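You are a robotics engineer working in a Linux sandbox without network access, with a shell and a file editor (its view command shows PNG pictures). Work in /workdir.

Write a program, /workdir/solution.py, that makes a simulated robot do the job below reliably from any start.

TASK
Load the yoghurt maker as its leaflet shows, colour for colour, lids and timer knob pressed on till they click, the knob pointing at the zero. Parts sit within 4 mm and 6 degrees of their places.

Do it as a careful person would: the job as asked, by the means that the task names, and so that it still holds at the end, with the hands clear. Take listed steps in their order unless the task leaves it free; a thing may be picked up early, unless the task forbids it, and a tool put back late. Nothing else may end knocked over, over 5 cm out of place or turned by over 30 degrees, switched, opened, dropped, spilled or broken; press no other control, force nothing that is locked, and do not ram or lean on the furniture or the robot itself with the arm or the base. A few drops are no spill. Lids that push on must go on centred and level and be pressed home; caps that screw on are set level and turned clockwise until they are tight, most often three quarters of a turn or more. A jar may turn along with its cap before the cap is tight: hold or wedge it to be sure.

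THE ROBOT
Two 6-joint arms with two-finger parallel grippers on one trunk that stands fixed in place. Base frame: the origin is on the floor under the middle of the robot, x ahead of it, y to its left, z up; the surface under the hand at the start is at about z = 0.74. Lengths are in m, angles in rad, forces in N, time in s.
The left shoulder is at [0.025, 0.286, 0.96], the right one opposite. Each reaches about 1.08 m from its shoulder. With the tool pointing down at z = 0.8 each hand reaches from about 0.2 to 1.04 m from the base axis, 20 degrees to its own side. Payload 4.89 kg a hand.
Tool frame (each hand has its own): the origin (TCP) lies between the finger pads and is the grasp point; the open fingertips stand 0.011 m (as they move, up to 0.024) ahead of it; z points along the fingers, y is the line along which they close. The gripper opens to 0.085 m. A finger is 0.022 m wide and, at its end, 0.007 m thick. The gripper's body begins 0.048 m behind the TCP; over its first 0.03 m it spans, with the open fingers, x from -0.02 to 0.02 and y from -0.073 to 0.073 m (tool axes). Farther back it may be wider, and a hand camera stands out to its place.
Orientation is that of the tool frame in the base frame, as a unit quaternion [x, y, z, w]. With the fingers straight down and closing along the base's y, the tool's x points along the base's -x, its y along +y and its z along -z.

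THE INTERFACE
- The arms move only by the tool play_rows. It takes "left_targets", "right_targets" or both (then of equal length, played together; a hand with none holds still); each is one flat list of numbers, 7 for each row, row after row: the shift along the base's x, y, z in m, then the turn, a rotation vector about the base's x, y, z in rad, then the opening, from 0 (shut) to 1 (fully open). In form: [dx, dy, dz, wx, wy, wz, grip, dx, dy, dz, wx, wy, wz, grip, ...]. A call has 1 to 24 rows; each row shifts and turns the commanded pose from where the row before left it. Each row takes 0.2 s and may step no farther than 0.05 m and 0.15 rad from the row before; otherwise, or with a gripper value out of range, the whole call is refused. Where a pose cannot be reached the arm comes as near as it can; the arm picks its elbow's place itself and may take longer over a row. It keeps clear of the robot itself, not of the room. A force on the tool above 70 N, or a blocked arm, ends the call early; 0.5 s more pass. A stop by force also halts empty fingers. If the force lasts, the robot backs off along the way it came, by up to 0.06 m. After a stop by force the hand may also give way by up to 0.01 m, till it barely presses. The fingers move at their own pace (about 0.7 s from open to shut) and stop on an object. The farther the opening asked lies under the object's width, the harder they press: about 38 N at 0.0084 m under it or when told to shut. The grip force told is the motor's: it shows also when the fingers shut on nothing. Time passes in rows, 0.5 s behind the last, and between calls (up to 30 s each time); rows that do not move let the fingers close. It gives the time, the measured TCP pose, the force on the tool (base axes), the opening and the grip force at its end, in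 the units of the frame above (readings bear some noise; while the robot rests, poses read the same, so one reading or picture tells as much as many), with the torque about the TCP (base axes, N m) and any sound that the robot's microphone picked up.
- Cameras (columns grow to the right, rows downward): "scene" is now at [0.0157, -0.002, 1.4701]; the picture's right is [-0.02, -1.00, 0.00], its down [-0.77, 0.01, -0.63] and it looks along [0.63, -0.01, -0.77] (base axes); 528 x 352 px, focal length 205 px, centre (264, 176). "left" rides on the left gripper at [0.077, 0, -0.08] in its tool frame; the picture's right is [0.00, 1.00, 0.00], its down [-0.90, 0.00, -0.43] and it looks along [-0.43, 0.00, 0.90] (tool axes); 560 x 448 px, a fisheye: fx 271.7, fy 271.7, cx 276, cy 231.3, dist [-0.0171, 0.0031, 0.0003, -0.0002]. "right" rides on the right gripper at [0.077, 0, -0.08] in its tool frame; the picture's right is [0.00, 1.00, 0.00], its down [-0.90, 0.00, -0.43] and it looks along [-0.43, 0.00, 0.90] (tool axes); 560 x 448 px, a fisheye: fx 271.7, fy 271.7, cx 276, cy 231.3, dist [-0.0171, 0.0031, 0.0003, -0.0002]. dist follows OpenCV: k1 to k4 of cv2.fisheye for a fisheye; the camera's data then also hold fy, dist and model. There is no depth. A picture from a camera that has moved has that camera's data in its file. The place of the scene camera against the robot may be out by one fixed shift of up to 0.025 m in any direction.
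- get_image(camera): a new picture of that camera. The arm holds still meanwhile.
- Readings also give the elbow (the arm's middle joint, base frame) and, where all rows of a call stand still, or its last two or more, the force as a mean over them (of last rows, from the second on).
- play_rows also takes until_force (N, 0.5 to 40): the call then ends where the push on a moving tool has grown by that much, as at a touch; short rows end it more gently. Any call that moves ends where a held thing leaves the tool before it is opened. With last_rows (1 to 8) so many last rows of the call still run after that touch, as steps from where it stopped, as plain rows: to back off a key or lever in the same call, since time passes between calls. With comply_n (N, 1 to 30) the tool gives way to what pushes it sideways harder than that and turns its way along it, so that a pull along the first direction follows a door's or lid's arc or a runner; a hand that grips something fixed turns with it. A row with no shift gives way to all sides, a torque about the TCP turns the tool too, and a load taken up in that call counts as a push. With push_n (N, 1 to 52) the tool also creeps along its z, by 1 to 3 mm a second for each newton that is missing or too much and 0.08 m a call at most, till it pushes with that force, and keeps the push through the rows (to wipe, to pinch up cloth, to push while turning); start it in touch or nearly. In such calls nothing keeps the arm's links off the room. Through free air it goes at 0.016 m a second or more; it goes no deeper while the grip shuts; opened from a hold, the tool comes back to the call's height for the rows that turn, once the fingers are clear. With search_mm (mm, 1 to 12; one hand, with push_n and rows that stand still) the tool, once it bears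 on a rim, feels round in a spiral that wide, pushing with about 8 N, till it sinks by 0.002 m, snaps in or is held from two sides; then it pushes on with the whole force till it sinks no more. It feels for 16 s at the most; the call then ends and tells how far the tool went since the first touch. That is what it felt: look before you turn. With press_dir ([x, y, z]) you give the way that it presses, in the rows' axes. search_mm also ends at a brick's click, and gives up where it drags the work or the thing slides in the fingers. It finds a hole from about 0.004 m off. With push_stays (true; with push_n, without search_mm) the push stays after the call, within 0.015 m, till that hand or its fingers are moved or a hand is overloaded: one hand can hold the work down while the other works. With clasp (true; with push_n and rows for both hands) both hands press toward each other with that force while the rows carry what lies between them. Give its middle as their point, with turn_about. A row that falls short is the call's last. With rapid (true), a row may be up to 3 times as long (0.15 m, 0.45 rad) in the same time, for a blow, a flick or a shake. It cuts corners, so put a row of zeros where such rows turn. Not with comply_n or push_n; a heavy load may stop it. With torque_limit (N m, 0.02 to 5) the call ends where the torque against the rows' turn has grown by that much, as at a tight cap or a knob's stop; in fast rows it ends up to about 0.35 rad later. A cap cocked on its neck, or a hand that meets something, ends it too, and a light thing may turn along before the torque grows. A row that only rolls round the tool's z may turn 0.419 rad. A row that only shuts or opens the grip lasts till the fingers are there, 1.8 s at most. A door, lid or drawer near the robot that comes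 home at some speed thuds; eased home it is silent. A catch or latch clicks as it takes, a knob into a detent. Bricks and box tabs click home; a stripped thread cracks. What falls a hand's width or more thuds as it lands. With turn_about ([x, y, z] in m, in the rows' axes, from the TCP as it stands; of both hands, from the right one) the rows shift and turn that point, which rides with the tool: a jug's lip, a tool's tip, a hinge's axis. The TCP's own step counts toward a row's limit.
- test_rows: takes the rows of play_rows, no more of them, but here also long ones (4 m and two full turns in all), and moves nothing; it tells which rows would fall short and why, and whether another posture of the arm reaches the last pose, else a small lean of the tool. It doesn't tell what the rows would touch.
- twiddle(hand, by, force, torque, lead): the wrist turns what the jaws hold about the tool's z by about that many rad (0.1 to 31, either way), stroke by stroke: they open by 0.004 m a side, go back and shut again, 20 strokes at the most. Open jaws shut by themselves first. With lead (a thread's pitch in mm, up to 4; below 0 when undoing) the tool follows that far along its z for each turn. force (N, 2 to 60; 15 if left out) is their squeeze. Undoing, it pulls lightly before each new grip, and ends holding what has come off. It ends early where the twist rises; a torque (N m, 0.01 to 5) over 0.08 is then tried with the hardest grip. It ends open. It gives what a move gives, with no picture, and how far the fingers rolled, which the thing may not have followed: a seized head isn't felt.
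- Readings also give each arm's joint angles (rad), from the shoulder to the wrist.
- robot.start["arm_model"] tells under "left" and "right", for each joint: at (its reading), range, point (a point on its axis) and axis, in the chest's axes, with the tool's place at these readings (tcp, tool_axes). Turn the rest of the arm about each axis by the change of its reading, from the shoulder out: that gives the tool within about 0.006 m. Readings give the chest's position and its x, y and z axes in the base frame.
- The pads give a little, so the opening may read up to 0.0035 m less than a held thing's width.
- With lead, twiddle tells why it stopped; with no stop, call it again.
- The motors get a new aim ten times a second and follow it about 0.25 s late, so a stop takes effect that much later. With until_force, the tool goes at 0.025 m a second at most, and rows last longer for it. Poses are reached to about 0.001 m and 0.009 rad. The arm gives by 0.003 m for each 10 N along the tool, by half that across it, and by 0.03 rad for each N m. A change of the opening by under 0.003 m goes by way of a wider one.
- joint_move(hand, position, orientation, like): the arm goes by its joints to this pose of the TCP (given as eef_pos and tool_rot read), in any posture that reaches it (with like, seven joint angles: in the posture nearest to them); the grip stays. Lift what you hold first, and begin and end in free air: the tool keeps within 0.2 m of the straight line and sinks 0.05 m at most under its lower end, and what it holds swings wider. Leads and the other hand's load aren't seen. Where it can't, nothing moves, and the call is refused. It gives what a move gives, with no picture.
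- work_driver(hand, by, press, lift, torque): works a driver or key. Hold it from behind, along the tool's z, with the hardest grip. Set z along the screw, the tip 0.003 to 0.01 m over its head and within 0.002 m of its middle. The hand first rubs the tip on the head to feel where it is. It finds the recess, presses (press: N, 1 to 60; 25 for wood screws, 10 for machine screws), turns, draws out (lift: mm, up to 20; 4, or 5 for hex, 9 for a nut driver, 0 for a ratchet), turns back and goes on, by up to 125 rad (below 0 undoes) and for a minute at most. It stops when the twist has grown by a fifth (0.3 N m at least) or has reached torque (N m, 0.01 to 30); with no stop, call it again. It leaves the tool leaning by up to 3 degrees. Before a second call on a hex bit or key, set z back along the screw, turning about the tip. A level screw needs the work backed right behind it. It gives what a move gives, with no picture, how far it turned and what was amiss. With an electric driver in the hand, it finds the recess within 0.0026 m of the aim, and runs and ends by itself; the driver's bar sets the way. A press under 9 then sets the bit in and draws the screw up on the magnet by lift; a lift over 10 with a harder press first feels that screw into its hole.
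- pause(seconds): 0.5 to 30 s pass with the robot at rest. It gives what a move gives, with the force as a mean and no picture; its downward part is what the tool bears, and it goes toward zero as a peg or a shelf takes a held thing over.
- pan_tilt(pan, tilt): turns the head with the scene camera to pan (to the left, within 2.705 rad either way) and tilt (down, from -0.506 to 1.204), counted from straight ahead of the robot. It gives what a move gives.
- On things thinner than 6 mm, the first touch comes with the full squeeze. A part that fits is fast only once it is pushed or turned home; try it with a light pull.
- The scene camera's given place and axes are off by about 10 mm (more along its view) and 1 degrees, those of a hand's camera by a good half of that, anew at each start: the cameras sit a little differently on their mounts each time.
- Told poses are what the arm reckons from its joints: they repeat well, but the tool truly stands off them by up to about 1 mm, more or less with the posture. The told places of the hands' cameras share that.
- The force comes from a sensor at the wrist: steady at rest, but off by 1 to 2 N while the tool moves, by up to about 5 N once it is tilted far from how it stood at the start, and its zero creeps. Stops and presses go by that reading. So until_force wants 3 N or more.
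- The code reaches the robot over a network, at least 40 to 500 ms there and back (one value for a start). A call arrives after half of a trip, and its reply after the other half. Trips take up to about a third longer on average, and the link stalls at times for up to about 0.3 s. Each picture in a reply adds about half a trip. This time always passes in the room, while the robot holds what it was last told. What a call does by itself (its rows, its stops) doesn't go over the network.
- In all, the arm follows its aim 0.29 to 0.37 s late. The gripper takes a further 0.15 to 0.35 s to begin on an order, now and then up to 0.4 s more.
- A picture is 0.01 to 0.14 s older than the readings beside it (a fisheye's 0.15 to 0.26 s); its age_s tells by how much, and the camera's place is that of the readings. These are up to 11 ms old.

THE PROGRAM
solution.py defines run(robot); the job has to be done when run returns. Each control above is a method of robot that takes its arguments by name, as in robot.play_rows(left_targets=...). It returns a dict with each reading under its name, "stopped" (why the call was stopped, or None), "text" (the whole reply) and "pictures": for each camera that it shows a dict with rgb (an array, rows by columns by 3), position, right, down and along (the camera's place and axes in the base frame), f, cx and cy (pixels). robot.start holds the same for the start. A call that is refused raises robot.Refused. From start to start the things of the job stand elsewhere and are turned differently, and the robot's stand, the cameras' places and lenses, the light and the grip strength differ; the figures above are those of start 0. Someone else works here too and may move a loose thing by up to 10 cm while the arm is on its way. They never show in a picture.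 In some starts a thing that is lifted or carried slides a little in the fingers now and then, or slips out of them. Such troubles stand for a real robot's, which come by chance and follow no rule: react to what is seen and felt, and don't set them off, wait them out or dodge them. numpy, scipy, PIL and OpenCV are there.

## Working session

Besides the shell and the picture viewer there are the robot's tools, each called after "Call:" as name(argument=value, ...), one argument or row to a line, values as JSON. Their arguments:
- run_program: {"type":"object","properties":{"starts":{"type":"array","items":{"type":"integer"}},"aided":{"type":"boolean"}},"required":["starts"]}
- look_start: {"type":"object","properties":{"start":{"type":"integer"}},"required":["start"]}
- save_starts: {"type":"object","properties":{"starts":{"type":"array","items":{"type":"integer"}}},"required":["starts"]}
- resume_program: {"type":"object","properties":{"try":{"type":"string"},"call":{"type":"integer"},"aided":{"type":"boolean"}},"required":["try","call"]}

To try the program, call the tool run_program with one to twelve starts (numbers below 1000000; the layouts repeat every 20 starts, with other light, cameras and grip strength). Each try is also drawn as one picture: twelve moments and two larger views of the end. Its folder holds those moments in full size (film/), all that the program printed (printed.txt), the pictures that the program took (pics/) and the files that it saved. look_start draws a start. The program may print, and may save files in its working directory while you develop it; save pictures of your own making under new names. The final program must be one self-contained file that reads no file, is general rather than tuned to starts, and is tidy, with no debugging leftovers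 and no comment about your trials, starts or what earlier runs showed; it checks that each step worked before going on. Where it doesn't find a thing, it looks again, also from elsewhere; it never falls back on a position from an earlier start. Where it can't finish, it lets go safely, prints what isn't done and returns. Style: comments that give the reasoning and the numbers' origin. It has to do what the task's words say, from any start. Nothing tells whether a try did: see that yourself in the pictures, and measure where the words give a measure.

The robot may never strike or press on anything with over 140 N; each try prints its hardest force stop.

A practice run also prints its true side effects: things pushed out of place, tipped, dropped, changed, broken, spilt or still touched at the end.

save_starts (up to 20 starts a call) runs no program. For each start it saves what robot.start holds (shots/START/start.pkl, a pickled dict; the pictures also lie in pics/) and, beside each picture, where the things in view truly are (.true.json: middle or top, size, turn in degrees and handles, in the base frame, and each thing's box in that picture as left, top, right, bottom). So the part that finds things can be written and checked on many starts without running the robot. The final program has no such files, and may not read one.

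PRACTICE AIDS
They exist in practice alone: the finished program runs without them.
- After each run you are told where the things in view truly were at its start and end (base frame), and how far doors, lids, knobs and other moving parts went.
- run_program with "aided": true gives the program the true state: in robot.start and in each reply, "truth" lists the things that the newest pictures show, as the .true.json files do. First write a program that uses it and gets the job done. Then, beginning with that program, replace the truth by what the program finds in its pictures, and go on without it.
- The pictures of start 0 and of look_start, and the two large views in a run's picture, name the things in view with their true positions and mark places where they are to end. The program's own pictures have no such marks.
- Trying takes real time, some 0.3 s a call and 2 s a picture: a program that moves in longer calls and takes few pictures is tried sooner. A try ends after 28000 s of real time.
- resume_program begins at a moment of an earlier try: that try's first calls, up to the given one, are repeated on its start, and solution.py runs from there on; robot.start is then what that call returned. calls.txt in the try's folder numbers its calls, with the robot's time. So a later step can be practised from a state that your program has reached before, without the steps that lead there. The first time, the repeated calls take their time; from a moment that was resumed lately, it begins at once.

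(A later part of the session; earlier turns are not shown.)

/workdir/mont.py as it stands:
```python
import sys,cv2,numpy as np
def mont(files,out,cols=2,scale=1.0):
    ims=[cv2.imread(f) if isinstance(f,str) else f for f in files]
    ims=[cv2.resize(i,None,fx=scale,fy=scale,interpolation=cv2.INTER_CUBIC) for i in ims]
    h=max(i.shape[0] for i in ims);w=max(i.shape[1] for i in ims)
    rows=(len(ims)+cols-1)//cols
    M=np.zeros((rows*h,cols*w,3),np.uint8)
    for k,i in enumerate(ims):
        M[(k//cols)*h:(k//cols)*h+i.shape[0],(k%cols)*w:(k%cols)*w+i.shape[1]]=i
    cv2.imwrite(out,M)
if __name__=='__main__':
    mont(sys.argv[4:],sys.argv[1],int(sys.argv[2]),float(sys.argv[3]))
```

View /workdir/v/a.png

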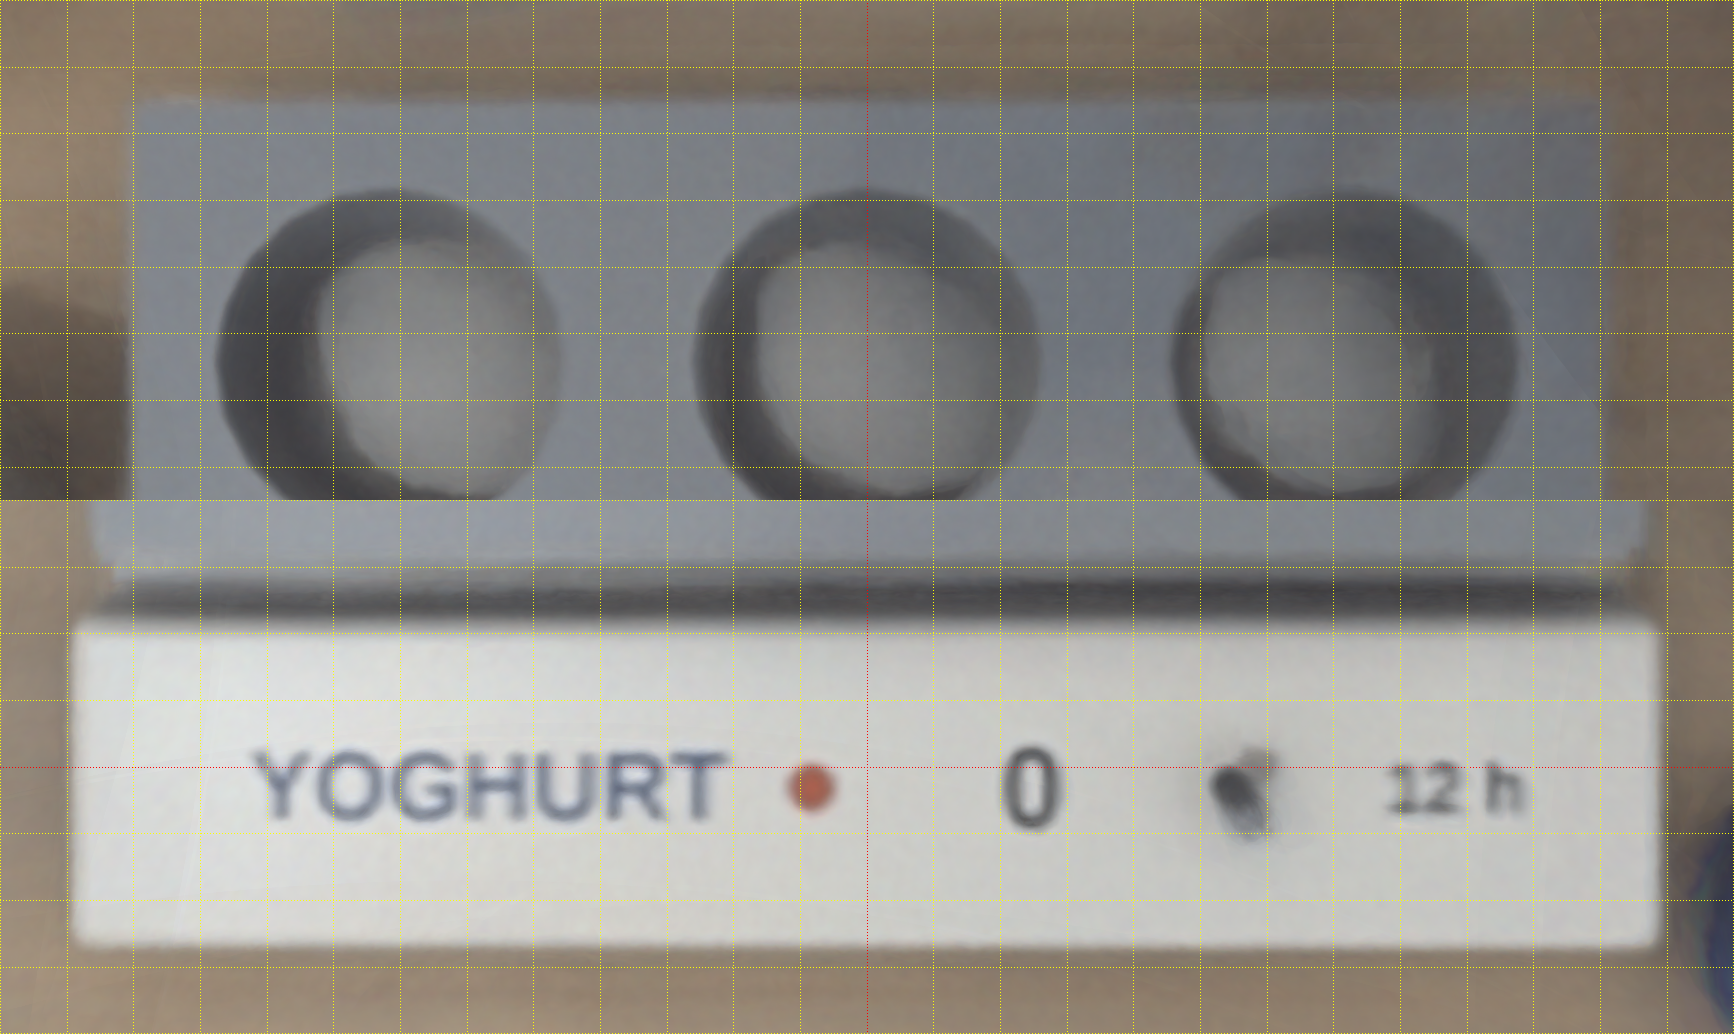

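```bash
cd /workdir; cat > lib0.py <<'E'
import numpy as np, pickle, json
from scipy.spatial.transform import Rotation as Rot
def down(yaw, tilt=0.0):
    R0=np.diag([-1.,1.,-1.])
    return Rot.from_euler('z',yaw).as_matrix()@Rot.from_euler('y',-tilt).as_matrix()@R0
CAM=np.array([0.077,0,-0.08])
class Arms:
    def __init__(s,robot):
        s.r=robot; s.last=robot.start; s.grip={h:(1.0 if s.last[h+'_finger_gap']>0.08 else 0.0) for h in('left','right')}; s.yt={}; s.cmd={}
        for h in s.grip:
            s.cmd[h]=s.pose(h)
            R=s.pose(h)[1]; y=R[:,1]; yaw=np.arctan2(-y[0],y[1]); z=R[:,2]
            s.yt[h]=np.array([yaw,np.arctan2(z[0]*np.cos(yaw)+z[1]*np.sin(yaw),-z[2])])
    def pose(s,h):
        return np.array(s.last[h+'_eef_pos']),Rot.from_quat(s.last[h+'_tool_rot']).as_matrix()
    def play(s,h,rows,**kw):
        s.last=s.r.play_rows(**{h+'_targets':[float(x) for r in rows for x in r]},**kw)
        p,R=s.cmd[h]
        for r in rows: p=p+r[:3]; R=Rot.from_rotvec(r[3:6]).as_matrix()@R
        s.cmd[h]=(p,R)
        if s.last['stopped'] or 'push_n' in kw or 'comply_n' in kw: s.cmd[h]=s.pose(h)
        return s.last
    def say(s,h,tag):
        r=s.last; extra=[l for l in r['text'].split('\n') if not l.startswith(('left_','right_','chest','head','time','left joints','right joints'))]
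        print(tag,r[h+'_eef_pos'],'F',r[h+'_wrist_force'],'T',r[h+'_wrist_torque'],'gap',r[h+'_finger_gap'],r[h+'_grasp_force'],extra)
    def move(s,h,p,yaw=None,tilt=None,grip=None,step=0.04,turn=0.13,quiet=False,**kw):
        p0,R0=s.cmd[h]
        if grip is not None: s.grip[h]=grip
        a0=s.yt[h]; a1=np.array([a0[0] if yaw is None else yaw,a0[1] if tilt is None else tilt])
        d=np.array(p)-p0
        e0=Rot.from_matrix(R0@down(*a0).T).as_rotvec(); n=max(1,int(np.ceil(max(np.linalg.norm(d)/step,(np.linalg.norm(a1-a0)+np.linalg.norm(e0))/turn))))
        rows=[];Rp=R0
        for i in range(n):
            R=Rot.from_rotvec(e0*(1-(i+1)/n)).as_matrix()@down(*(a0+(a1-a0)*(i+1)/n)); rows.append(list(d/n)+list(Rot.from_matrix(R@Rp.T).as_rotvec())+[s.grip[h]]); Rp=R
        s.yt[h]=a1
        for i in range(0,n,24):
            r=s.play(h,rows[i:i+24],**kw)
            if r['stopped']: break
        p1,R1=s.pose(h)
        if not quiet: s.say(h,f'move err {np.round((p1-p)*1000,1)} rot {np.round(1000*Rot.from_matrix(R@R1.T).as_rotvec())}')
        return r
    def setgrip(s,h,g):
        s.grip[h]=g; s.play(h,[[0,0,0,0,0,0,g]]); s.say(h,'grip')
    def pic(s,c):
        return s.r.get_image(camera=c)
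E
cat lib0.py > solution.py; cat >> solution.py <<'E'
def run(robot):
    A=Arms(robot); TT=robot.start['truth']
    T={t['name']:t for t in TT}
    m=T['yoghurt maker']; a=np.radians(m['yaw']); c=np.array(m['centre']); c[2]=0
    ex=np.array([np.cos(a),np.sin(a),0]); ey=np.array([-np.sin(a),np.cos(a),0]); ez=np.array([0,0,1.])
    c=c+0.027*ey
    P=lambda x,y,z:c+x*ex+y*ey+z*ez
    Z=lambda p,z:np.array([p[0],p[1],z])
    def tr(h,name):
        r=A.pic(h); print('   TRUTH',[(t['centre'],t['yaw'],t['tilt'],t['foot_top_z']) for t in r['truth'] if t['name']==name])
    A.move('right',[0.4,-0.5,1.1],quiet=True)
    h='left'; p=T['pink yoghurt pot']['centre']; y=a+np.pi/2+0.7
    A.move(h,Z(p,0.87),0); A.pic(h); A.move(h,Z(p,0.793)); A.pic(h); A.setgrip(h,0); A.pic(h)
    A.move(h,Z(p,0.87)); A.pic(h); w=P(-.0715,.03575,0)
    A.move(h,Z(w,0.87),y); A.move(h,Z(w,0.84)); A.pic(h)
    A.move(h,Z(w,0.79),step=0.004,until_force=8); tr(h,'pink yoghurt pot')
    A.setgrip(h,0.8); A.move(h,Z(w,0.9)); tr(h,'pink yoghurt pot')
    A.move(h,[0.4,0.5,1.1],0,grip=1,quiet=True)
    h='right'; p=T['red pot lid']['centre']
    A.move(h,Z(p,0.83),0); A.pic(h); A.move(h,Z(p,0.764)); A.pic(h); A.setgrip(h,0); A.pic(h)
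    A.move(h,Z(p,0.88)); A.pic(h)
    A.move(h,Z(w,0.88),y); A.move(h,Z(w,0.86)); A.pic(h)
    A.move(h,Z(w,0.82),step=0.002,until_force=4); tr(h,'red pot lid')
    for i in range(14):
        A.play(h,[[0,0,-0.001,0,0,0,0],[0,0,0,0,0,0,0]]); A.say(h,'press')
        if abs(A.last[h+'_wrist_force'][2])>45: break
    tr(h,'red pot lid')
    A.setgrip(h,0.8); A.move(h,Z(w,0.9)); tr(h,'red pot lid')
    k=T['timer knob']; p=k['centre']; y0=np.radians(k['yaw'])+np.pi; y0=(y0+np.pi)%(2*np.pi)-np.pi
    A.move(h,Z(p,0.9),y0);A.move(h,Z(p,0.83)); A.pic(h); A.move(h,Z(p,0.767)); A.setgrip(h,0); A.pic(h)
    A.move(h,Z(p,0.86)); A.pic(h); s=P(0.055,-0.113,0)
    A.move(h,Z(s,0.86),a+np.pi); A.move(h,Z(s,0.815)); A.pic(h)
    A.move(h,Z(s,0.79),step=0.002,until_force=4); tr(h,'timer knob')
    for i in range(14):
        A.play(h,[[0,0,-0.001,0,0,0,0],[0,0,0,0,0,0,0]]); A.say(h,'press')
        if abs(A.last[h+'_wrist_force'][2])>45: break
    tr(h,'timer knob')
    A.setgrip(h,0.6); A.move(h,Z(s,0.9)); tr(h,'timer knob')
    A.move(h,[0.4,-0.5,1.1],0,grip=1,quiet=True)
    h='left'; k=T['clear hood']; p=k['centre']; y0=np.radians(k['yaw'])
    A.move(h,Z(p,0.95),y0); A.pic(h); A.move(h,Z(p,0.89)); A.pic(h); A.move(h,Z(p,0.848),grip=0.6); A.setgrip(h,0); A.pic(h)
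    A.move(h,Z(p,0.96)); A.pic(h)
    A.move(h,P(0,0,0.96),a+np.pi); A.pic(h); A.move(h,P(0,0,0.90)); A.pic(h)
    A.move(h,P(0,0,0.85),step=0.004,until_force=6); tr(h,'clear hood')
    A.setgrip(h,0.6); A.move(h,P(0,0,1.0)); tr(h,'clear hood')
E
```

```text
(no output)
```

Call:
run_program(
  starts=[18],
  aided=true,
)

```text
start 18: the program ran to its end; ended at 153 s after 99 calls; force stops 0; side effects: none; picture: runs/006_start18/film.png
truly, at the start (base frame, m): pink yoghurt pot middle [0.379, 0.312, 0.773], turned -30.0 degrees; brown yoghurt pot middle [0.389, 0.216, 0.773], turned 102.0 degrees; white yoghurt pot middle [0.676, 0.215, 0.773], turned 143.0 degrees; pink yoghurt pot middle [0.523, 0.313, 0.773], turned -37.0 degrees; brown yoghurt pot middle [0.688, 0.306, 0.773], turned 82.0 degrees; white yoghurt pot middle [0.486, 0.227, 0.773], turned 69.0 degrees; clear hood middle [0.7, 0.02, 0.79], turned 89.0 degrees; red pot lid middle [0.583, -0.159, 0.747], turned 86.0 degrees; brown pot lid middle [0.521, -0.247, 0.747], turned 132.0 degrees; blue pot lid middle [0.421, -0.16, 0.747], turned -149.0 degrees; red pot lid middle [0.431, -0.283, 0.747], turned 145.0 degrees; brown pot lid middle [0.499, -0.146, 0.747], turned -1.0 degrees; blue pot lid middle [0.725, -0.271, 0.747], turned -61.0 degrees; timer knob middle [0.658, -0.202, 0.749], turned -176.0 degrees; yoghurt maker middle [0.479, 0.03, 0.761], turned -90.0 degrees; pizza box lid flap middle [0.516, -0.392, 0.741], turned to 0.0 degrees (shut 90.0, open 0.0)
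truly, at the end (base frame, m): pink yoghurt pot middle [0.379, 0.312, 0.773], turned -30.0 degrees; brown yoghurt pot middle [0.389, 0.216, 0.773], turned 102.0 degrees; white yoghurt pot middle [0.676, 0.215, 0.773], turned 143.0 degrees; pink yoghurt pot middle [0.471, 0.288, 0.773], turned -35.0 degrees; brown yoghurt pot middle [0.688, 0.306, 0.773], turned 82.0 degrees; white yoghurt pot middle [0.486, 0.227, 0.773], turned 69.0 degrees; clear hood middle [0.506, 0.03, 0.81], turned 90.0 degrees; red pot lid middle [0.583, -0.159, 0.747], turned 86.0 degrees; brown pot lid middle [0.521, -0.247, 0.747], turned 132.0 degrees; blue pot lid middle [0.421, -0.16, 0.747], turned -149.0 degrees; red pot lid middle [0.543, 0.101, 0.783], turned -170.0 degrees; brown pot lid middle [0.499, -0.146, 0.747], turned -1.0 degrees; blue pot lid middle [0.725, -0.271, 0.747], turned -61.0 degrees; timer knob middle [0.392, -0.025, 0.78], turned -90.0 degrees; yoghurt maker middle [0.48, 0.03, 0.761], turned -90.0 degrees; pizza box left lid wing middle [0.408, -0.502, 0.741], turned to 0.0 degrees (shut 90.0, open 0.0)
truly, parts that move: pizza box lid flap turns from 90 (shut) to 0 (open) degrees: 0 at the start, 0 to 0 on the way, 0 at the end; pizza box left lid wing turns from 90 (shut) to 0 (open) degrees: 0 at the start, 0 to 0 on the way, 0 at the end; pizza box lid turns from 90 (shut) to 0 (open) degrees: 0 at the start, 0 to 0 on the way, 0 at the end
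01] gap 0.0316 42.8 []
press [0.3927, -0.0241, 0.7992] F [-2.8, -0.9, -0.9] T [-0.1, -0.04, 0.0] gap 0.0316 42.3 []
press [0.3925, -0.0239, 0.7989] F [-1.5, -2.6, 1.7] T [-0.1, -0.01, 0.01] gap 0.0316 42.8 []
press [0.3924, -0.024, 0.7988] F [-1.1, -0.7, 2.2] T [-0.08, -0.01, 0.01] gap 0.0316 42.4 []
press [0.3921, -0.0246, 0.7979] F [-5.1, -5.5, 5.4] T [-0.02, -0.12, -0.01] gap 0.0316 42.4 ['heard: snap']
press [0.3921, -0.0246, 0.7979] F [-4.6, -5.1, 5.8] T [-0.03, -0.07, 0.0] gap 0.0316 43.1 []
press [0.3921, -0.0245, 0.7979] F [-5.1, -5.3, 8.7] T [-0.08, -0.05, -0.02] gap 0.0316 43.0 []
press [0.3921, -0.0245, 0.7979] F [-6.2, -5.7, 11.6] T [-0.1, -0.12, 0.0] gap 0.0316 42.7 []
   TRUTH [([0.392, -0.025, 0.779], -90.0, 0, [0.77, 0.789])]
grip [0.392, -0.0246, 0.7979] F [-0.9, 0.5, 0.0] T [-0.08, -0.12, 0.0] gap 0.0512 0.1 []
move err [0.2 0.5 0.2] rot [-1.  4. -6.] [0.3932, -0.0245, 0.9002] F [-1.2, 0.0, -0.3] T [0.0, -0.17, 0.0] gap 0.0512 0.0 []
   TRUTH [([0.392, -0.025, 0.78], -90.0, 0, [0.771, 0.789])]
move err [-0.3 -0.6  0.9] rot [ 1.  1. -0.] [0.6997, 0.0194, 0.9509] F [0.1, 1.1, 0.4] T [-0.19, 0.0, 0.03] gap 0.0848 0.1 []
move err [-0.4 -0.8  1.1] rot [-1. -1. -0.] [0.6996, 0.0192, 0.8911] F [-0.1, 0.2, 0.3] T [-0.03, -0.04, 0.04] gap 0.0848 0.1 []
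move err [-0.3 -0.8  1.1] rot [ 1.  1. -0.] [0.6997, 0.0192, 0.8491] F [0.3, 1.0, 0.4] T [-0.15, 0.03, 0.04] gap 0.0507 0.1 []
grip [0.6998, 0.0192, 0.8491] F [-1.0, 0.6, 1.7] T [0.14, -0.08, 0.11] gap 0.016 43.2 []
move err [-0.3 -0.7  0.9] rot [ 1.  1. -0.] [0.6997, 0.0193, 0.9609] F [1.4, 1.4, -2.4] T [-0.2, 0.18, 0.03] gap 0.016 42.2 []
move err [ 0.1 -0.3  1.2] rot [ 1.  4. -0.] [0.5061, 0.0297, 0.9612] F [-0.4, -0.1, -2.6] T [0.0, -0.08, 0.03] gap 0.016 42.6 []
move err [-0.2 -0.8  1.2] rot [ 1.  1. -0.] [0.5058, 0.0292, 0.9012] F [0.7, 1.0, -1.9] T [-0.17, 0.1, 0.03] gap 0.016 43.0 []
move err [ 0.1 -0.5 19.3] rot [ 0.  3. -0.] [0.5061, 0.0295, 0.8693] F [0.2, 0.4, -1.0] T [-0.19, -0.08, 0.05] gap 0.016 42.6 ["stopped in row 11 (left hand): the force on the tool changed by as much as was asked; the commanded pose now lies on the row's line, as far along as the tool got"]
   TRUTH [([0.506, 0.03, 0.81], 90.0, 0, [0.76, 0.86])]
grip [0.5062, 0.0295, 0.8694] F [0.2, 1.5, 1.0] T [-0.23, 0.0, 0.03] gap 0.0512 0.1 []
move err [-0.4 -0.3 -0.4] rot [ 1.  1. -0.] [0.5056, 0.0297, 0.9996] F [0.2, 1.5, -0.8] T [-0.23, 0.01, 0.02] gap 0.0512 0.1 []
   TRUTH [([0.506, 0.03, 0.81], 90.0, 0, [0.76, 0.86])]
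```

```bash
cd /workdir; head -c 9000 runs/006_start18/printed.txt
```

```text
move err [ 0.1  0.2 -0.2] rot [2. 0. 0.] [0.5231, 0.3132, 0.8698] F [0.0, 0.4, 0.6] T [-0.05, 0.0, 0.04] gap 0.0851 0.1 []
move err [-0.1 -0.3  0. ] rot [0. 0. 0.] [0.5229, 0.3127, 0.793] F [0.4, 0.3, 1.0] T [-0.05, 0.04, 0.05] gap 0.0851 0.0 []
grip [0.5229, 0.3128, 0.7929] F [0.4, 0.7, 1.3] T [-0.1, 0.05, 0.02] gap 0.0 32.3 []
move err [-0.1 -0.1 -0.3] rot [0. 2. 0.] [0.5229, 0.3129, 0.8697] F [1.2, 0.1, 0.4] T [-0.01, 0.14, 0.02] gap 0.0 32.3 []
move err [-0.4 -0.6 -0.3] rot [-8. -3. -0.] [0.5413, 0.1009, 0.8697] F [0.5, 0.7, 0.2] T [-0.12, 0.06, 0.03] gap 0.0 32.9 []
move err [-0.4 -0.8  0.5] rot [-3. -3.  2.] [0.5413, 0.1007, 0.8405] F [0.1, 0.4, 1.0] T [-0.07, 0.0, 0.05] gap 0.0 32.9 []
move err [-0.2 -1.   0.4] rot [-3. -3.  2.] [0.5415, 0.1005, 0.7904] F [0.3, 0.4, 0.0] T [-0.08, 0.03, 0.06] gap 0.0 32.5 []
   TRUTH [([0.379, 0.312, 0.773], -30.0, 0, [0.74, 0.806]), ([0.471, 0.288, 0.773], -35.0, 0, [0.74, 0.806])]
grip [0.5425, 0.0997, 0.7917] F [1.8, -2.5, 2.4] T [-0.2, -0.16, 0.07] gap 0.0703 0.0 []
move err [ 0.2 -0.3  0.8] rot [-1.  2. -0.] [0.5419, 0.1012, 0.9008] F [0.9, 0.3, -0.8] T [-0.06, 0.09, 0.02] gap 0.068 0.1 []
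   TRUTH [([0.379, 0.312, 0.773], -30.0, 0, [0.74, 0.806]), ([0.471, 0.288, 0.773], -35.0, 0, [0.74, 0.806])]
move err [-1.  -0.1  0.7] rot [ 2. -2. -0.] [0.43, -0.2831, 0.8307] F [-0.2, -0.9, 0.4] T [0.12, -0.06, 0.01] gap 0.0851 0.1 []
move err [-0.7  0.8  0. ] rot [0. 0. 0.] [0.4303, -0.2822, 0.764] F [-0.6, -0.5, 0.5] T [0.08, -0.09, 0.01] gap 0.0851 0.0 []
grip [0.4303, -0.2825, 0.7643] F [-1.2, -0.5, 0.9] T [0.08, -0.18, 0.01] gap 0.0512 41.8 []
move err [-0.9  0.4  0.5] rot [0. 2. 0.] [0.4301, -0.2826, 0.8805] F [-0.4, 0.4, -0.3] T [-0.06, -0.04, 0.01] gap 0.0512 31.1 []
move err [0.6 0.1 0. ] rot [-5.  5. -2.] [0.5423, 0.1016, 0.88] F [-1.5, 0.0, -0.6] T [0.0, -0.22, 0.01] gap 0.0507 42.4 []
move err [ 0.4  0.7 -0.1] rot [-3.  5. -2.] [0.5421, 0.1022, 0.8599] F [-0.6, 0.3, 0.2] T [-0.04, -0.09, 0.01] gap 0.0507 41.4 []
move err [0.4 1.1 0.1] rot [-5.  5. -2.] [0.5421, 0.1026, 0.8201] F [-0.6, 0.4, 0.6] T [-0.07, -0.09, 0.02] gap 0.0507 41.3 []
   TRUTH [([0.583, -0.159, 0.747], 86.0, 0, [0.74, 0.754]), ([0.542, 0.103, 0.803], -174.0, 0, [0.796, 0.81])]
press [0.5418, 0.1025, 0.8192] F [-0.7, -0.3, -0.1] T [0.04, -0.1, 0.03] gap 0.0507 41.2 []
press [0.5419, 0.1024, 0.818] F [-0.3, -0.1, -0.2] T [0.02, -0.04, 0.02] gap 0.0507 41.9 []
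press [0.5417, 0.1025, 0.8171] F [-0.9, -0.7, -1.0] T [0.09, -0.13, 0.02] gap 0.0507 42.1 []
press [0.5416, 0.1027, 0.8158] F [-0.4, 0.0, 0.0] T [0.01, -0.07, 0.02] gap 0.0507 41.5 []
press [0.5418, 0.1025, 0.815] F [-0.6, 0.3, 0.1] T [-0.04, -0.09, 0.02] gap 0.0507 41.8 []
press [0.5419, 0.1028, 0.8139] F [-0.7, 0.4, 0.0] T [-0.07, -0.11, 0.02] gap 0.0507 40.7 []
press [0.5418, 0.1026, 0.813] F [-0.8, 0.4, -0.4] T [-0.06, -0.12, 0.0] gap 0.0507 41.7 []
press [0.5417, 0.1027, 0.812] F [-0.1, 0.3, -0.6] T [-0.05, -0.02, 0.01] gap 0.0507 41.2 []
press [0.5419, 0.1027, 0.811] F [-0.6, -0.6, 0.1] T [0.08, -0.08, 0.01] gap 0.0507 41.7 []
press [0.5415, 0.1028, 0.8099] F [-0.6, -0.4, -0.1] T [0.07, -0.09, 0.02] gap 0.0507 41.4 []
press [0.5418, 0.1025, 0.8091] F [-0.5, 0.0, 0.3] T [0.01, -0.08, 0.01] gap 0.0507 41.6 []
press [0.5418, 0.1026, 0.8078] F [-0.6, 0.1, -0.3] T [-0.02, -0.09, 0.02] gap 0.0507 41.2 []
press [0.5418, 0.1028, 0.8071] F [-1.0, -0.6, -0.1] T [0.09, -0.15, 0.01] gap 0.0507 41.7 []
press [0.542, 0.1019, 0.8063] F [-0.9, -0.3, -0.5] T [0.04, -0.14, 0.01] gap 0.0507 41.0 []
   TRUTH [([0.583, -0.159, 0.747], 86.0, 0, [0.74, 0.754]), ([0.542, 0.103, 0.789], -174.0, 0, [0.782, 0.796])]
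grip [0.5419, 0.102, 0.8063] F [-0.7, 0.0, -0.1] T [0.01, -0.11, 0.01] gap 0.068 0.0 []
move err [-0.1  0.3  0.5] rot [-5.  5. -2.] [0.5416, 0.1018, 0.9005] F [-0.2, 0.4, -0.5] T [-0.07, -0.04, -0.01] gap 0.068 0.1 []
   TRUTH [([0.583, -0.159, 0.747], 86.0, 0, [0.74, 0.754]), ([0.543, 0.101, 0.782], -171.0, 23, [0.762, 0.802])]
move err [ 0.1  0.9 -0.1] rot [-6.  2. -0.] [0.6581, -0.2011, 0.8999] F [-1.5, 0.6, 0.4] T [-0.1, -0.21, 0.01] gap 0.068 0.1 []
move err [0.  0.4 0.7] rot [-0.  2. -2.] [0.658, -0.2016, 0.8307] F [-0.6, 0.0, 0.0] T [0.0, -0.09, 0.01] gap 0.068 0.0 []
move err [-0.4  1.5 -0.1] rot [-0.  2. -2.] [0.6576, -0.2005, 0.7669] F [-0.9, 0.0, 0.3] T [-0.01, -0.14, 0.02] gap 0.068 0.0 []
grip [0.6577, -0.2009, 0.7673] F [-1.1, -0.2, 0.7] T [0.03, -0.16, 0.01] gap 0.0316 43.0 []
move err [-0.6  0.9  0. ] rot [-0.  2. -2.] [0.6574, -0.2011, 0.86] F [-0.3, 0.2, -0.6] T [-0.03, -0.05, -0.02] gap 0.0316 42.3 []
move err [0.  1.4 0.2] rot [-1.  1.  3.] [0.393, -0.0236, 0.8602] F [0.0, -0.1, 0.0] T [0.01, -0.01, 0.01] gap 0.0316 42.8 []
move err [-0.9  1.5 -0.1] rot [-1.  1.  3.] [0.3921, -0.0235, 0.8149] F [-0.9, -0.1, -0.2] T [0.01, -0.13, 0.02] gap 0.0316 42.9 []
move err [-0.5  1.1 17.2] rot [-1.  1.  3.] [0.3925, -0.0239, 0.8072] F [-0.5, -0.4, -1.2] T [0.01, -0.05, 0.0] gap 0.0316 43.1 ["stopped in row 7 (right hand): the force on the tool changed by as much as was asked; the commanded pose now lies on the row's line, as far along as the tool got"]
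   TRUTH [([0.393, -0.024, 0.789], -90.0, 0, [0.78, 0.798])]
press [0.3926, -0.0239, 0.8065] F [-0.3, 0.2, -0.1] T [-0.04, -0.05, 0.0] gap 0.0316 42.9 []
press [0.3925, -0.024, 0.8054] F [-0.5, 0.6, -0.1] T [-0.09, -0.07, 0.01] gap 0.0316 42.9 []
press [0.3924, -0.024, 0.8043] F [-0.5, -0.5, -0.3] T [0.07, -0.08, 0.01] gap 0.0316 43.0 []
press [0.3923, -0.0239, 0.8029] F [-0.4, -0.1, 0.1] T [0.01, -0.07, 0.01] gap 0.0316 42.9 []
press [0.3927, -0.024, 0.8023] F [-2.8, -1.1, 0.7] T [-0.03, -0.02, 0.01] gap 0.0316 42.8 []
press [0.3924, -0.0239, 0.8015] F [-2.5, -1.9, 0.4] T [-0.11, -0.15, 0.01] gap 0.0316 43.1 []
press [0.3925, -0.0239, 0.8003] F [-1.8, -0.4, -0.3] T [-0.06, -0.18, 0.01] gap 0.0316 42.8 []
press [0.3927, -0.0241, 0.7992] F [-2.8, -0.9, -0.9] T [-0.1, -0.04, 0.0] gap 0.0316 42.3 []
press [0.3925, -0.0239, 0.7989] F [-1.5, -2.6, 1.7] T [-0.1, -0.01, 0.01] gap 0.0316 42.8 []
press [0.3924, -0.024, 0.7988] F [-1.1, -0.7, 2.2] T [-0.08, -0.01, 0.01] gap 0.0316 42.4 []
press [0.3921, -0.0246, 0.7979] F [-5.1, -5.5, 5.4] T [-0.02, -0.12, -0.01] gap 0.0316 42.4 ['heard: snap']
press [0.3921, -0.0246, 0.7979] F [-4.6, -5.1, 5.8] T [-0.03, -0.07, 0.0] gap 0.0316 43.1 []
press [0.3921, -0.0245, 0.7979] F [-5.1, -5.3, 8.7] T [-0.08, -0.05, -0.02] gap 0.0316 43.0 []
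press [0.3921, -0.0245, 0.7979] F [-6.2, -5.7, 11.6] T [-0.1, -0.12, 0.0] gap 0.0316 42.7 []
   TRUTH [([0.392, -0.025, 0.779], -90.0, 0, [0.77, 0.789])]
grip [0.392, -0.0246, 0.7979] F [-0.9, 0.5, 0.0] T [-0.08, -0.12, 0.0] gap 0.0512 0.1 []
move err [0.2 0.5 0.2] rot [-1.  4. -6.] [0.3932, -0.0245, 0.9002] F [-1.2, 0.0, -0.3] T [0.0, -0.17, 0.0] gap 0.0512 0.0 []
   TRUTH [([0.392, -0.025, 0.78], -90.0, 0, [0.771, 0.789])]
move err [-0.3 -0.6  0.9] rot [ 1.  1. -0.] [0.6997, 0.0194, 0.9509] F [0.1, 1.1, 0.4] T [-0.19, 0.0, 0.03] gap 0.0848 0.1 []
move err [-0.4 -0.8  1.1] rot [-1. -1. -0.] [0.6996, 0.0192, 0.8911] F [-0.1, 0.2, 0.3] T [-0.03, -0.04, 0.04] gap 0.0848 0.1 []
move err [-0.3 -0.8  1.1] rot [ 1.  1. -0.] [0.6997, 0.0192, 0.8491] F [0.3, 1.0, 0.4] T [-0.15, 0.03, 0.04] gap 0.0507 0.1 []
grip [0.6998, 0.0192, 0.8491] F [-1.0, 0.6, 1.7] T [0.14, -0.08, 0.11] gap 0.016 43.2 []
move err [-0.3 -0.7  0.9] rot [ 1.  1. -0.] [0.6997, 0.0193, 0.9609] F [1.4, 1.4, -2.4] T [-0.2, 0.18, 0.03] gap 0.016 42.2 []
move err [ 0.1 -0.3  1.2] rot [ 1.  4. -0.] [0.5061, 0.0297, 0.9612] F [-0.4, -0.1, -2.6] T [0.0, -0.08, 0.03] gap 0.016 42.6 []
move err [-0.2 -0.8  1.2] rot [ 1.  1. -0.] [0.5058, 0.0292, 0.9012] F [0.7, 1.0, -1.9] T [-0.17, 0.1, 0.03] gap 0.016 43.0 []
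move err [ 0.1 -0.5 19.3] rot [ 0.  3. -0.] [0.5061, 0.0295, 0.8693] F [0.2, 0.4, -1.0] T [-0.19, -0.08, 0.05] gap 0.016 42.6 ["stopped in row 11 (left hand): the force on the tool changed by as much as was asked; the commanded pose now lies on the row's line, as far along as the tool got"]
   TRUTH [([0.506, 0.03, 0.81], 90.0, 0, [0.76, 0.86])]
grip [0.5062, 0.0295, 0.8694] F [0.2, 1.5, 1.0] T [-0.23, 0.0, 0.03] gap 0.0512 0.1 []
move err [-0.4 -0.3 -0.4] rot [ 1.  1. -0.] [0.5056, 0.0297, 0.9996] F [0.2, 1.5, -0.8] T [-0.23, 0.01, 0.02] gap 0.0512 0.1 []
   TRUTH [([0.506, 0.03, 0.81], 90.0, 0, [0.76, 0.86])]
```

```bash
cd /workdir; R=runs/006_start18/pics; F=$(ls $R/*.png | grep -v 000_); echo $F | sed 's#runs/006_start18/pics/##g'; python3 mont.py v/a.png 5 0.7 $(echo $F | cut -d' ' -f1,2,3,8,9,10,12,16,17,19,20,22,23,24,25,26,27,28,29,30)
```

```text
003_left.png 006_left.png 008_left.png 011_left.png 014_left.png 017_left.png 020_left.png 024_right.png 026_right.png 029_right.png 032_right.png 036_right.png 039_right.png 057_right.png 061_right.png 065_right.png 069_right.png 071_right.png 075_right.png 077_right.png 096_right.png 099_right.png 104_left.png 106_left.png 110_left.png 112_left.png 114_left.png 116_left.png 119_left.png 123_left.png
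```

View /workdir/v/a.png

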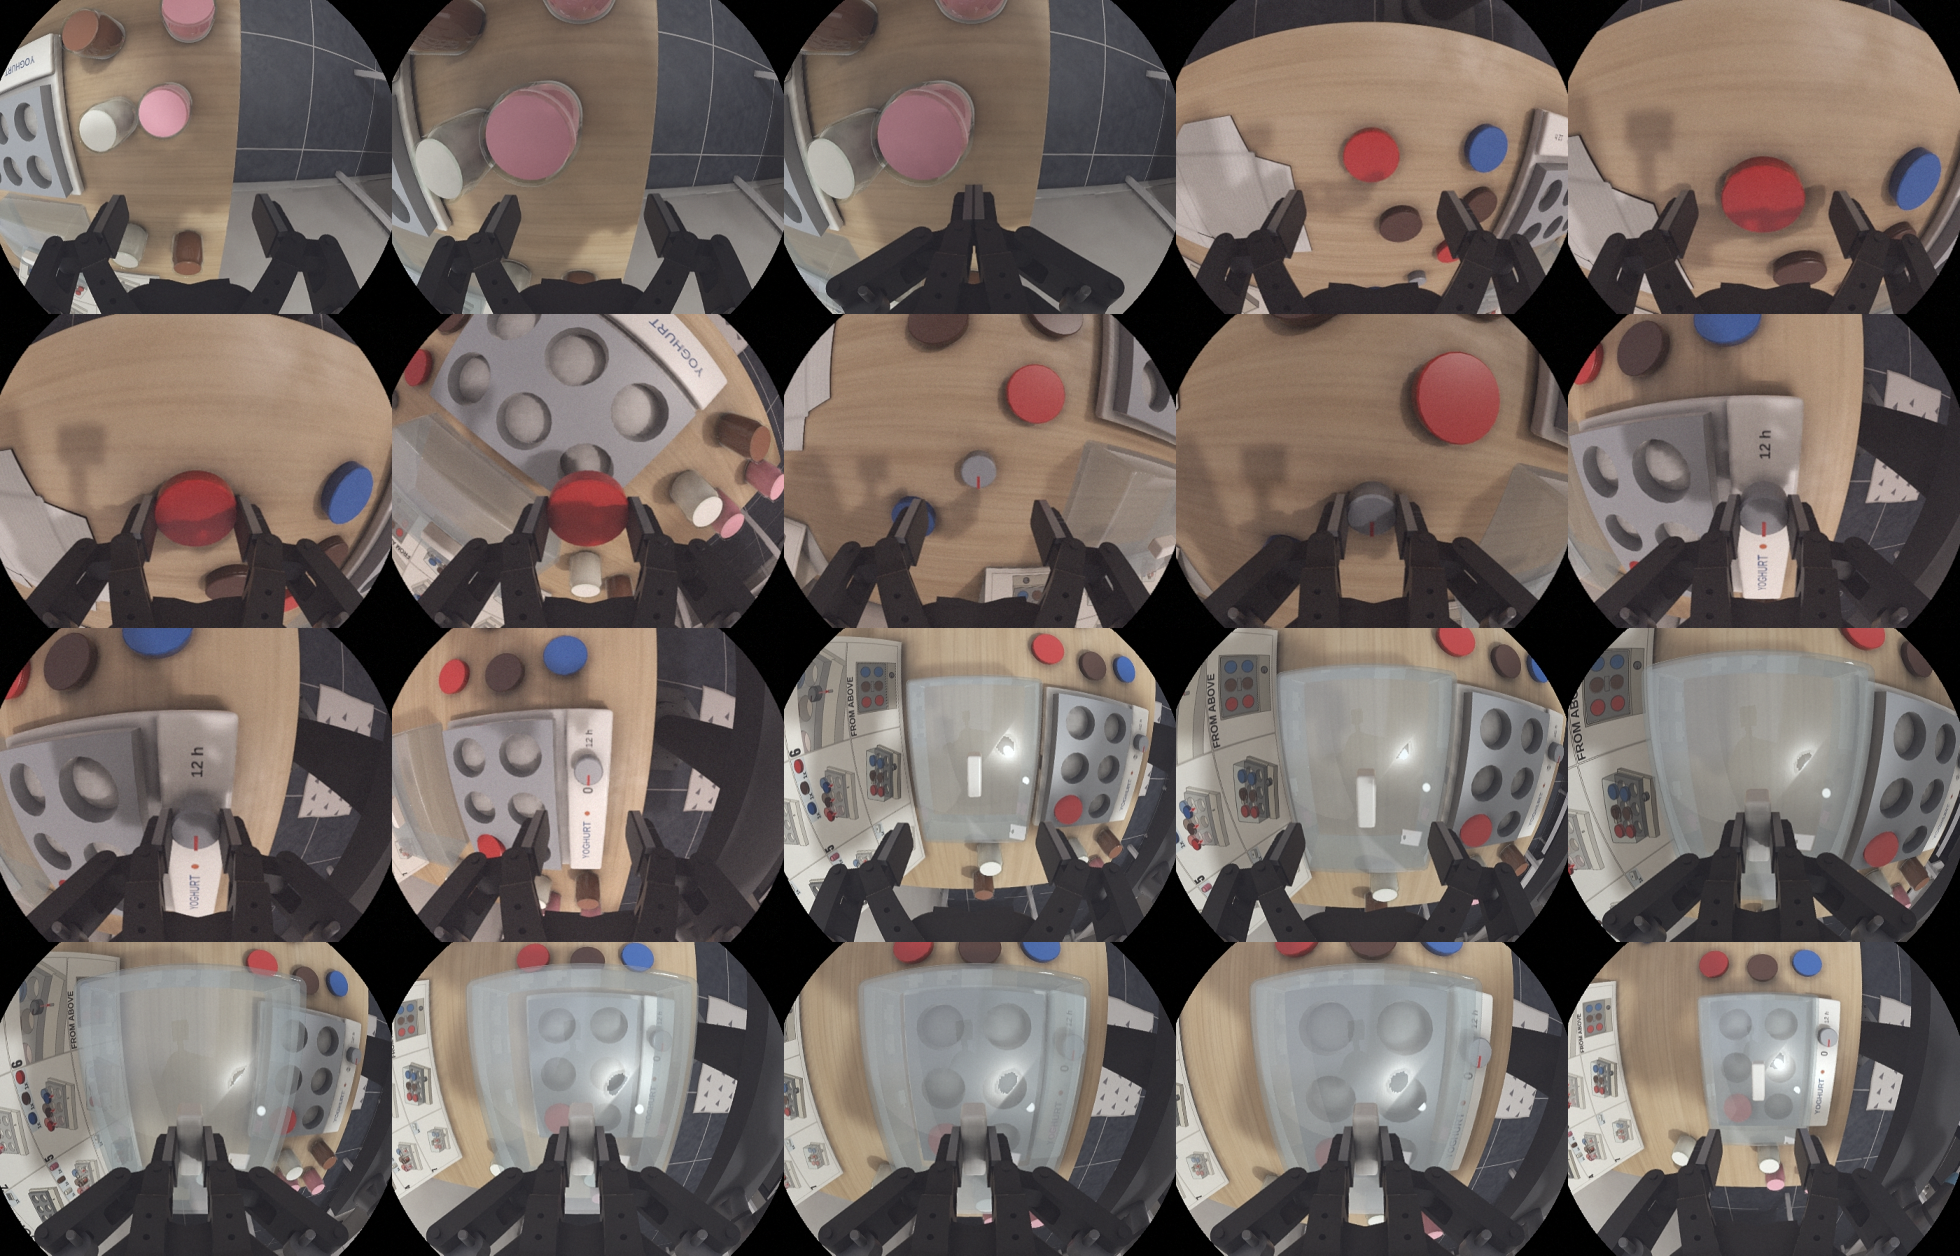

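```bash
cd /workdir; cat lib0.py > solution.py; cat >> solution.py <<'E'
def run(robot):
    A=Arms(robot); TT=robot.start['truth']
    T={t['name']:t for t in TT}
    m=T['yoghurt maker']; a=np.radians(m['yaw']); c=np.array(m['centre']); c[2]=0
    ex=np.array([np.cos(a),np.sin(a),0]); ey=np.array([-np.sin(a),np.cos(a),0]); ez=np.array([0,0,1.])
    c=c+0.027*ey
    P=lambda x,y,z:c+x*ex+y*ey+z*ez
    Z=lambda p,z:np.array([p[0],p[1],z])
    def tr(h,name,p,say=True):
        r=A.pic(h); t=min([t for t in r['truth'] if t['name']==name],key=lambda t:np.linalg.norm(np.array(t['centre'][:2])-p[:2]))
        if say: print('   TRUTH',t['centre'],t['tilt'],t['foot_top_z'])
        return np.array(t['centre'])
    q=dict(quiet=True)
    A.move('right',[0.4,-0.5,1.1],**q); y=a+np.pi/2+0.7
    h='left'
    for i,(col,off) in enumerate((('pink',0),('brown',0.002),('white',0.004))):
        n=col+' yoghurt pot'; p=np.array(T[n]['centre'])
        A.move(h,Z(p,0.89),0,grip=1,**q); p=tr(h,n,p,0); A.move(h,Z(p,0.87),**q); A.pic(h);A.move(h,Z(p,0.793),**q); A.setgrip(h,0)
        A.move(h,Z(p,0.88),**q); tr(h,n,p); w=P(-.0715+i*0.0715,.03575,0); print('well',w, 'off',off); w=w+ex*off
        A.move(h,Z(w,0.88),y,**q); A.move(h,Z(w,0.84)); A.pic(h)
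        A.move(h,Z(w,0.805),step=0.004,until_force=8); tr(h,n,w)
        if A.pose(h)[0][2]>0.82:
            A.play(h,[[0]*7]*2,push_n=10,search_mm=6); A.say(h,'search'); tr(h,n,w)
        A.setgrip(h,0.8); A.move(h,Z(w,0.9),**q); tr(h,n,w)
    A.move(h,[0.4,0.5,1.1],0,grip=1,**q)
    h='right'
    for i,(col,off) in enumerate((('red',0),('brown',0.002),('blue',0.004))):
        n=col+' pot lid'; p=np.array(T[n]['centre']); w=P(-.0715+i*0.0715,.03575,0); print('well',w, 'off',off); w=w+ex*off
        A.move(h,Z(p,0.89),0,grip=1,**q); p=tr(h,n,p,0); A.move(h,Z(p,0.85),**q); A.move(h,Z(p,0.764),**q); A.setgrip(h,0)
        A.move(h,Z(p,0.88),**q)
        A.move(h,Z(w,0.88),y,**q); A.move(h,Z(w,0.86)); A.pic(h)
        A.move(h,Z(w,0.83),step=0.002,until_force=4); tr(h,n,w)
        for k in range(3):
            A.play(h,[[0]*7]*4,push_n=10+k*12); A.say(h,'press')
            if 'heard' in A.last['text']: break
        tr(h,n,w)
        A.setgrip(h,0.8); A.move(h,Z(w,0.9),**q); tr(h,n,w)
E
```

```text
(no output)
```

Call:
run_program(
  starts=[38],
  aided=true,
)

```text
start 38: the program ran to its end; ended at 153 s after 108 calls; force stops 1, the hardest at 70 N; side effects: none; picture: runs/007_start38/film.png
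truly, at the start (base frame, m): pink yoghurt pot middle [0.379, 0.312, 0.773], turned -30.0 degrees; brown yoghurt pot middle [0.389, 0.216, 0.773], turned 102.0 degrees; white yoghurt pot middle [0.676, 0.215, 0.773], turned 143.0 degrees; pink yoghurt pot middle [0.523, 0.313, 0.773], turned -37.0 degrees; brown yoghurt pot middle [0.688, 0.306, 0.773], turned 82.0 degrees; white yoghurt pot middle [0.486, 0.227, 0.773], turned 69.0 degrees; clear hood middle [0.7, 0.02, 0.79], turned 89.0 degrees; red pot lid middle [0.583, -0.159, 0.747], turned 86.0 degrees; brown pot lid middle [0.521, -0.247, 0.747], turned 132.0 degrees; blue pot lid middle [0.421, -0.16, 0.747], turned -149.0 degrees; red pot lid middle [0.431, -0.283, 0.747], turned 145.0 degrees; brown pot lid middle [0.499, -0.146, 0.747], turned -1.0 degrees; blue pot lid middle [0.725, -0.271, 0.747], turned -61.0 degrees; timer knob middle [0.658, -0.202, 0.749], turned -176.0 degrees; yoghurt maker middle [0.479, 0.03, 0.761], turned -90.0 degrees; pizza box lid flap middle [0.516, -0.392, 0.741], turned to 0.0 degrees (shut 90.0, open 0.0)
truly, at the end (base frame, m): pink yoghurt pot middle [0.379, 0.312, 0.773], turned -30.0 degrees; brown yoghurt pot middle [0.389, 0.216, 0.773], turned 102.0 degrees; white yoghurt pot middle [0.676, 0.215, 0.773], turned 143.0 degrees; pink yoghurt pot middle [0.542, 0.103, 0.793], turned 4.0 degrees; brown yoghurt pot middle [0.542, 0.028, 0.793], turned 123.0 degrees; white yoghurt pot middle [0.542, -0.043, 0.793], turned 109.0 degrees; clear hood middle [0.7, 0.02, 0.79], turned 89.0 degrees; red pot lid middle [0.584, -0.159, 0.747], turned 85.0 degrees; brown pot lid middle [0.521, -0.247, 0.747], turned 132.0 degrees; blue pot lid middle [0.421, -0.16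, 0.747], turned -149.0 degrees; red pot lid middle [0.542, 0.103, 0.823], turned -173.0 degrees; brown pot lid middle [0.535, -0.143, 0.747], turned 12.0 degrees; blue pot lid middle [0.542, -0.043, 0.823], turned -18.0 degrees; timer knob middle [0.658, -0.202, 0.749], turned -176.0 degrees; yoghurt maker middle [0.479, 0.03, 0.761], turned -90.0 degrees; yoghurt maker leaflet middle [0.909, 0.03, 0.873], turned -91.0 degrees
truly, parts that move: pizza box lid flap turns from 90 (shut) to 0 (open) degrees: 0 at the start, 0 to 0 on the way, 0 at the end; pizza box left lid wing turns from 90 (shut) to 0 (open) degrees: 0 at the start, 0 to 0 on the way, 0 at the end; pizza box lid turns from 90 (shut) to 0 (open) degrees: 0 at the start, 0 to 0 on the way, 0 at the end; pizza box right lid wing turns from 90 (shut) to 0 (open) degrees: 0 at the start, 0 to 0 on the way, 0 at the end
he measured one']
move err [ 0.3 -0.1  0.2] rot [-2. -5. -0.] [0.542, 0.0279, 0.8602] F [0.3, 0.0, 0.1] T [0.0, 0.04, 0.01] gap 0.0 18.8 ['stops so far: 1, the hardest at 70 N']
move err [ 0.5  0.1 19.9] rot [-2. -3. -0.] [0.5422, 0.0281, 0.8499] F [1.0, -0.5, 1.2] T [0.07, 0.11, 0.02] gap 0.0 18.9 ['stops so far: 1, the hardest at 70 N', "stopped in row 8 (right hand): the force on the tool changed by as much as was asked; the commanded pose now lies on the row's line, as far along as the tool got"]
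   TRUTH [0.535, -0.143, 0.747] 0 [0.74, 0.754]
press [0.5421, 0.0282, 0.8499] F [-1.2, -1.7, 9.7] T [-0.01, 0.14, 0.01] gap 0.0 13.1 ['stops so far: 1, the hardest at 70 N']
press [0.5421, 0.0282, 0.8498] F [-4.4, -3.8, 22.6] T [-0.09, 0.18, 0.02] gap 0.0 12.8 ['stops so far: 1, the hardest at 70 N']
press [0.5421, 0.0282, 0.8498] F [-6.5, -5.4, 33.5] T [-0.14, 0.27, -0.01] gap 0.0 13.0 ['stops so far: 1, the hardest at 70 N']
   TRUTH [0.535, -0.143, 0.747] 0 [0.74, 0.754]
grip [0.5428, 0.0282, 0.8492] F [0.7, 0.0, 0.9] T [0.01, 0.09, 0.0] gap 0.0683 0.0 ['stops so far: 1, the hardest at 70 N']
   TRUTH [0.535, -0.143, 0.747] 0 [0.74, 0.754]
well [ 0.54175 -0.0415   0.     ] off 0.004
grip [0.7271, -0.2702, 0.7609] F [-0.9, 1.0, 25.9] T [0.02, 0.39, 0.0] gap 0.0511 22.5 ['stops so far: 1, the hardest at 70 N']
move err [  0.2   0.5 -13.8] rot [-2.  2. -2.] [0.5419, -0.045, 0.8462] F [0.9, -0.6, 4.0] T [0.01, 0.07, 0.0] gap 0.0511 21.9 ['stops so far: 1, the hardest at 70 N']
move err [ 0.2  0.7 15.1] rot [-2.  2. -2.] [0.5419, -0.0448, 0.8451] F [0.4, -0.7, 0.6] T [0.1, 0.06, 0.0] gap 0.0511 21.7 ['stops so far: 1, the hardest at 70 N', "stopped in row 3 (right hand): the force on the tool changed by as much as was asked; the commanded pose now lies on the row's line, as far along as the tool got"]
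   TRUTH [0.54, -0.046, 0.831] 5 [0.821, 0.841]
press [0.5423, -0.0448, 0.8427] F [-0.7, 1.5, 6.9] T [0.26, 0.04, 0.01] gap 0.0511 21.3 ['stops so far: 1, the hardest at 70 N']
press [0.5434, -0.0438, 0.8362] F [2.4, 2.4, 12.8] T [0.05, 0.14, 0.02] gap 0.0511 22.2 ['stops so far: 1, the hardest at 70 N']
press [0.543, -0.0434, 0.8259] F [-0.6, 3.2, 20.2] T [0.04, 0.06, 0.01] gap 0.0507 21.3 ['heard: snap', 'stops so far: 1, the hardest at 70 N']
   TRUTH [0.542, -0.043, 0.823] 0 [0.816, 0.83]
grip [0.5429, -0.0435, 0.8258] F [0.4, -0.3, 0.7] T [0.04, 0.06, 0.0] gap 0.0679 0.1 ['stops so far: 1, the hardest at 70 N']
   TRUTH [0.542, -0.043, 0.823] 0 [0.816, 0.83]
```

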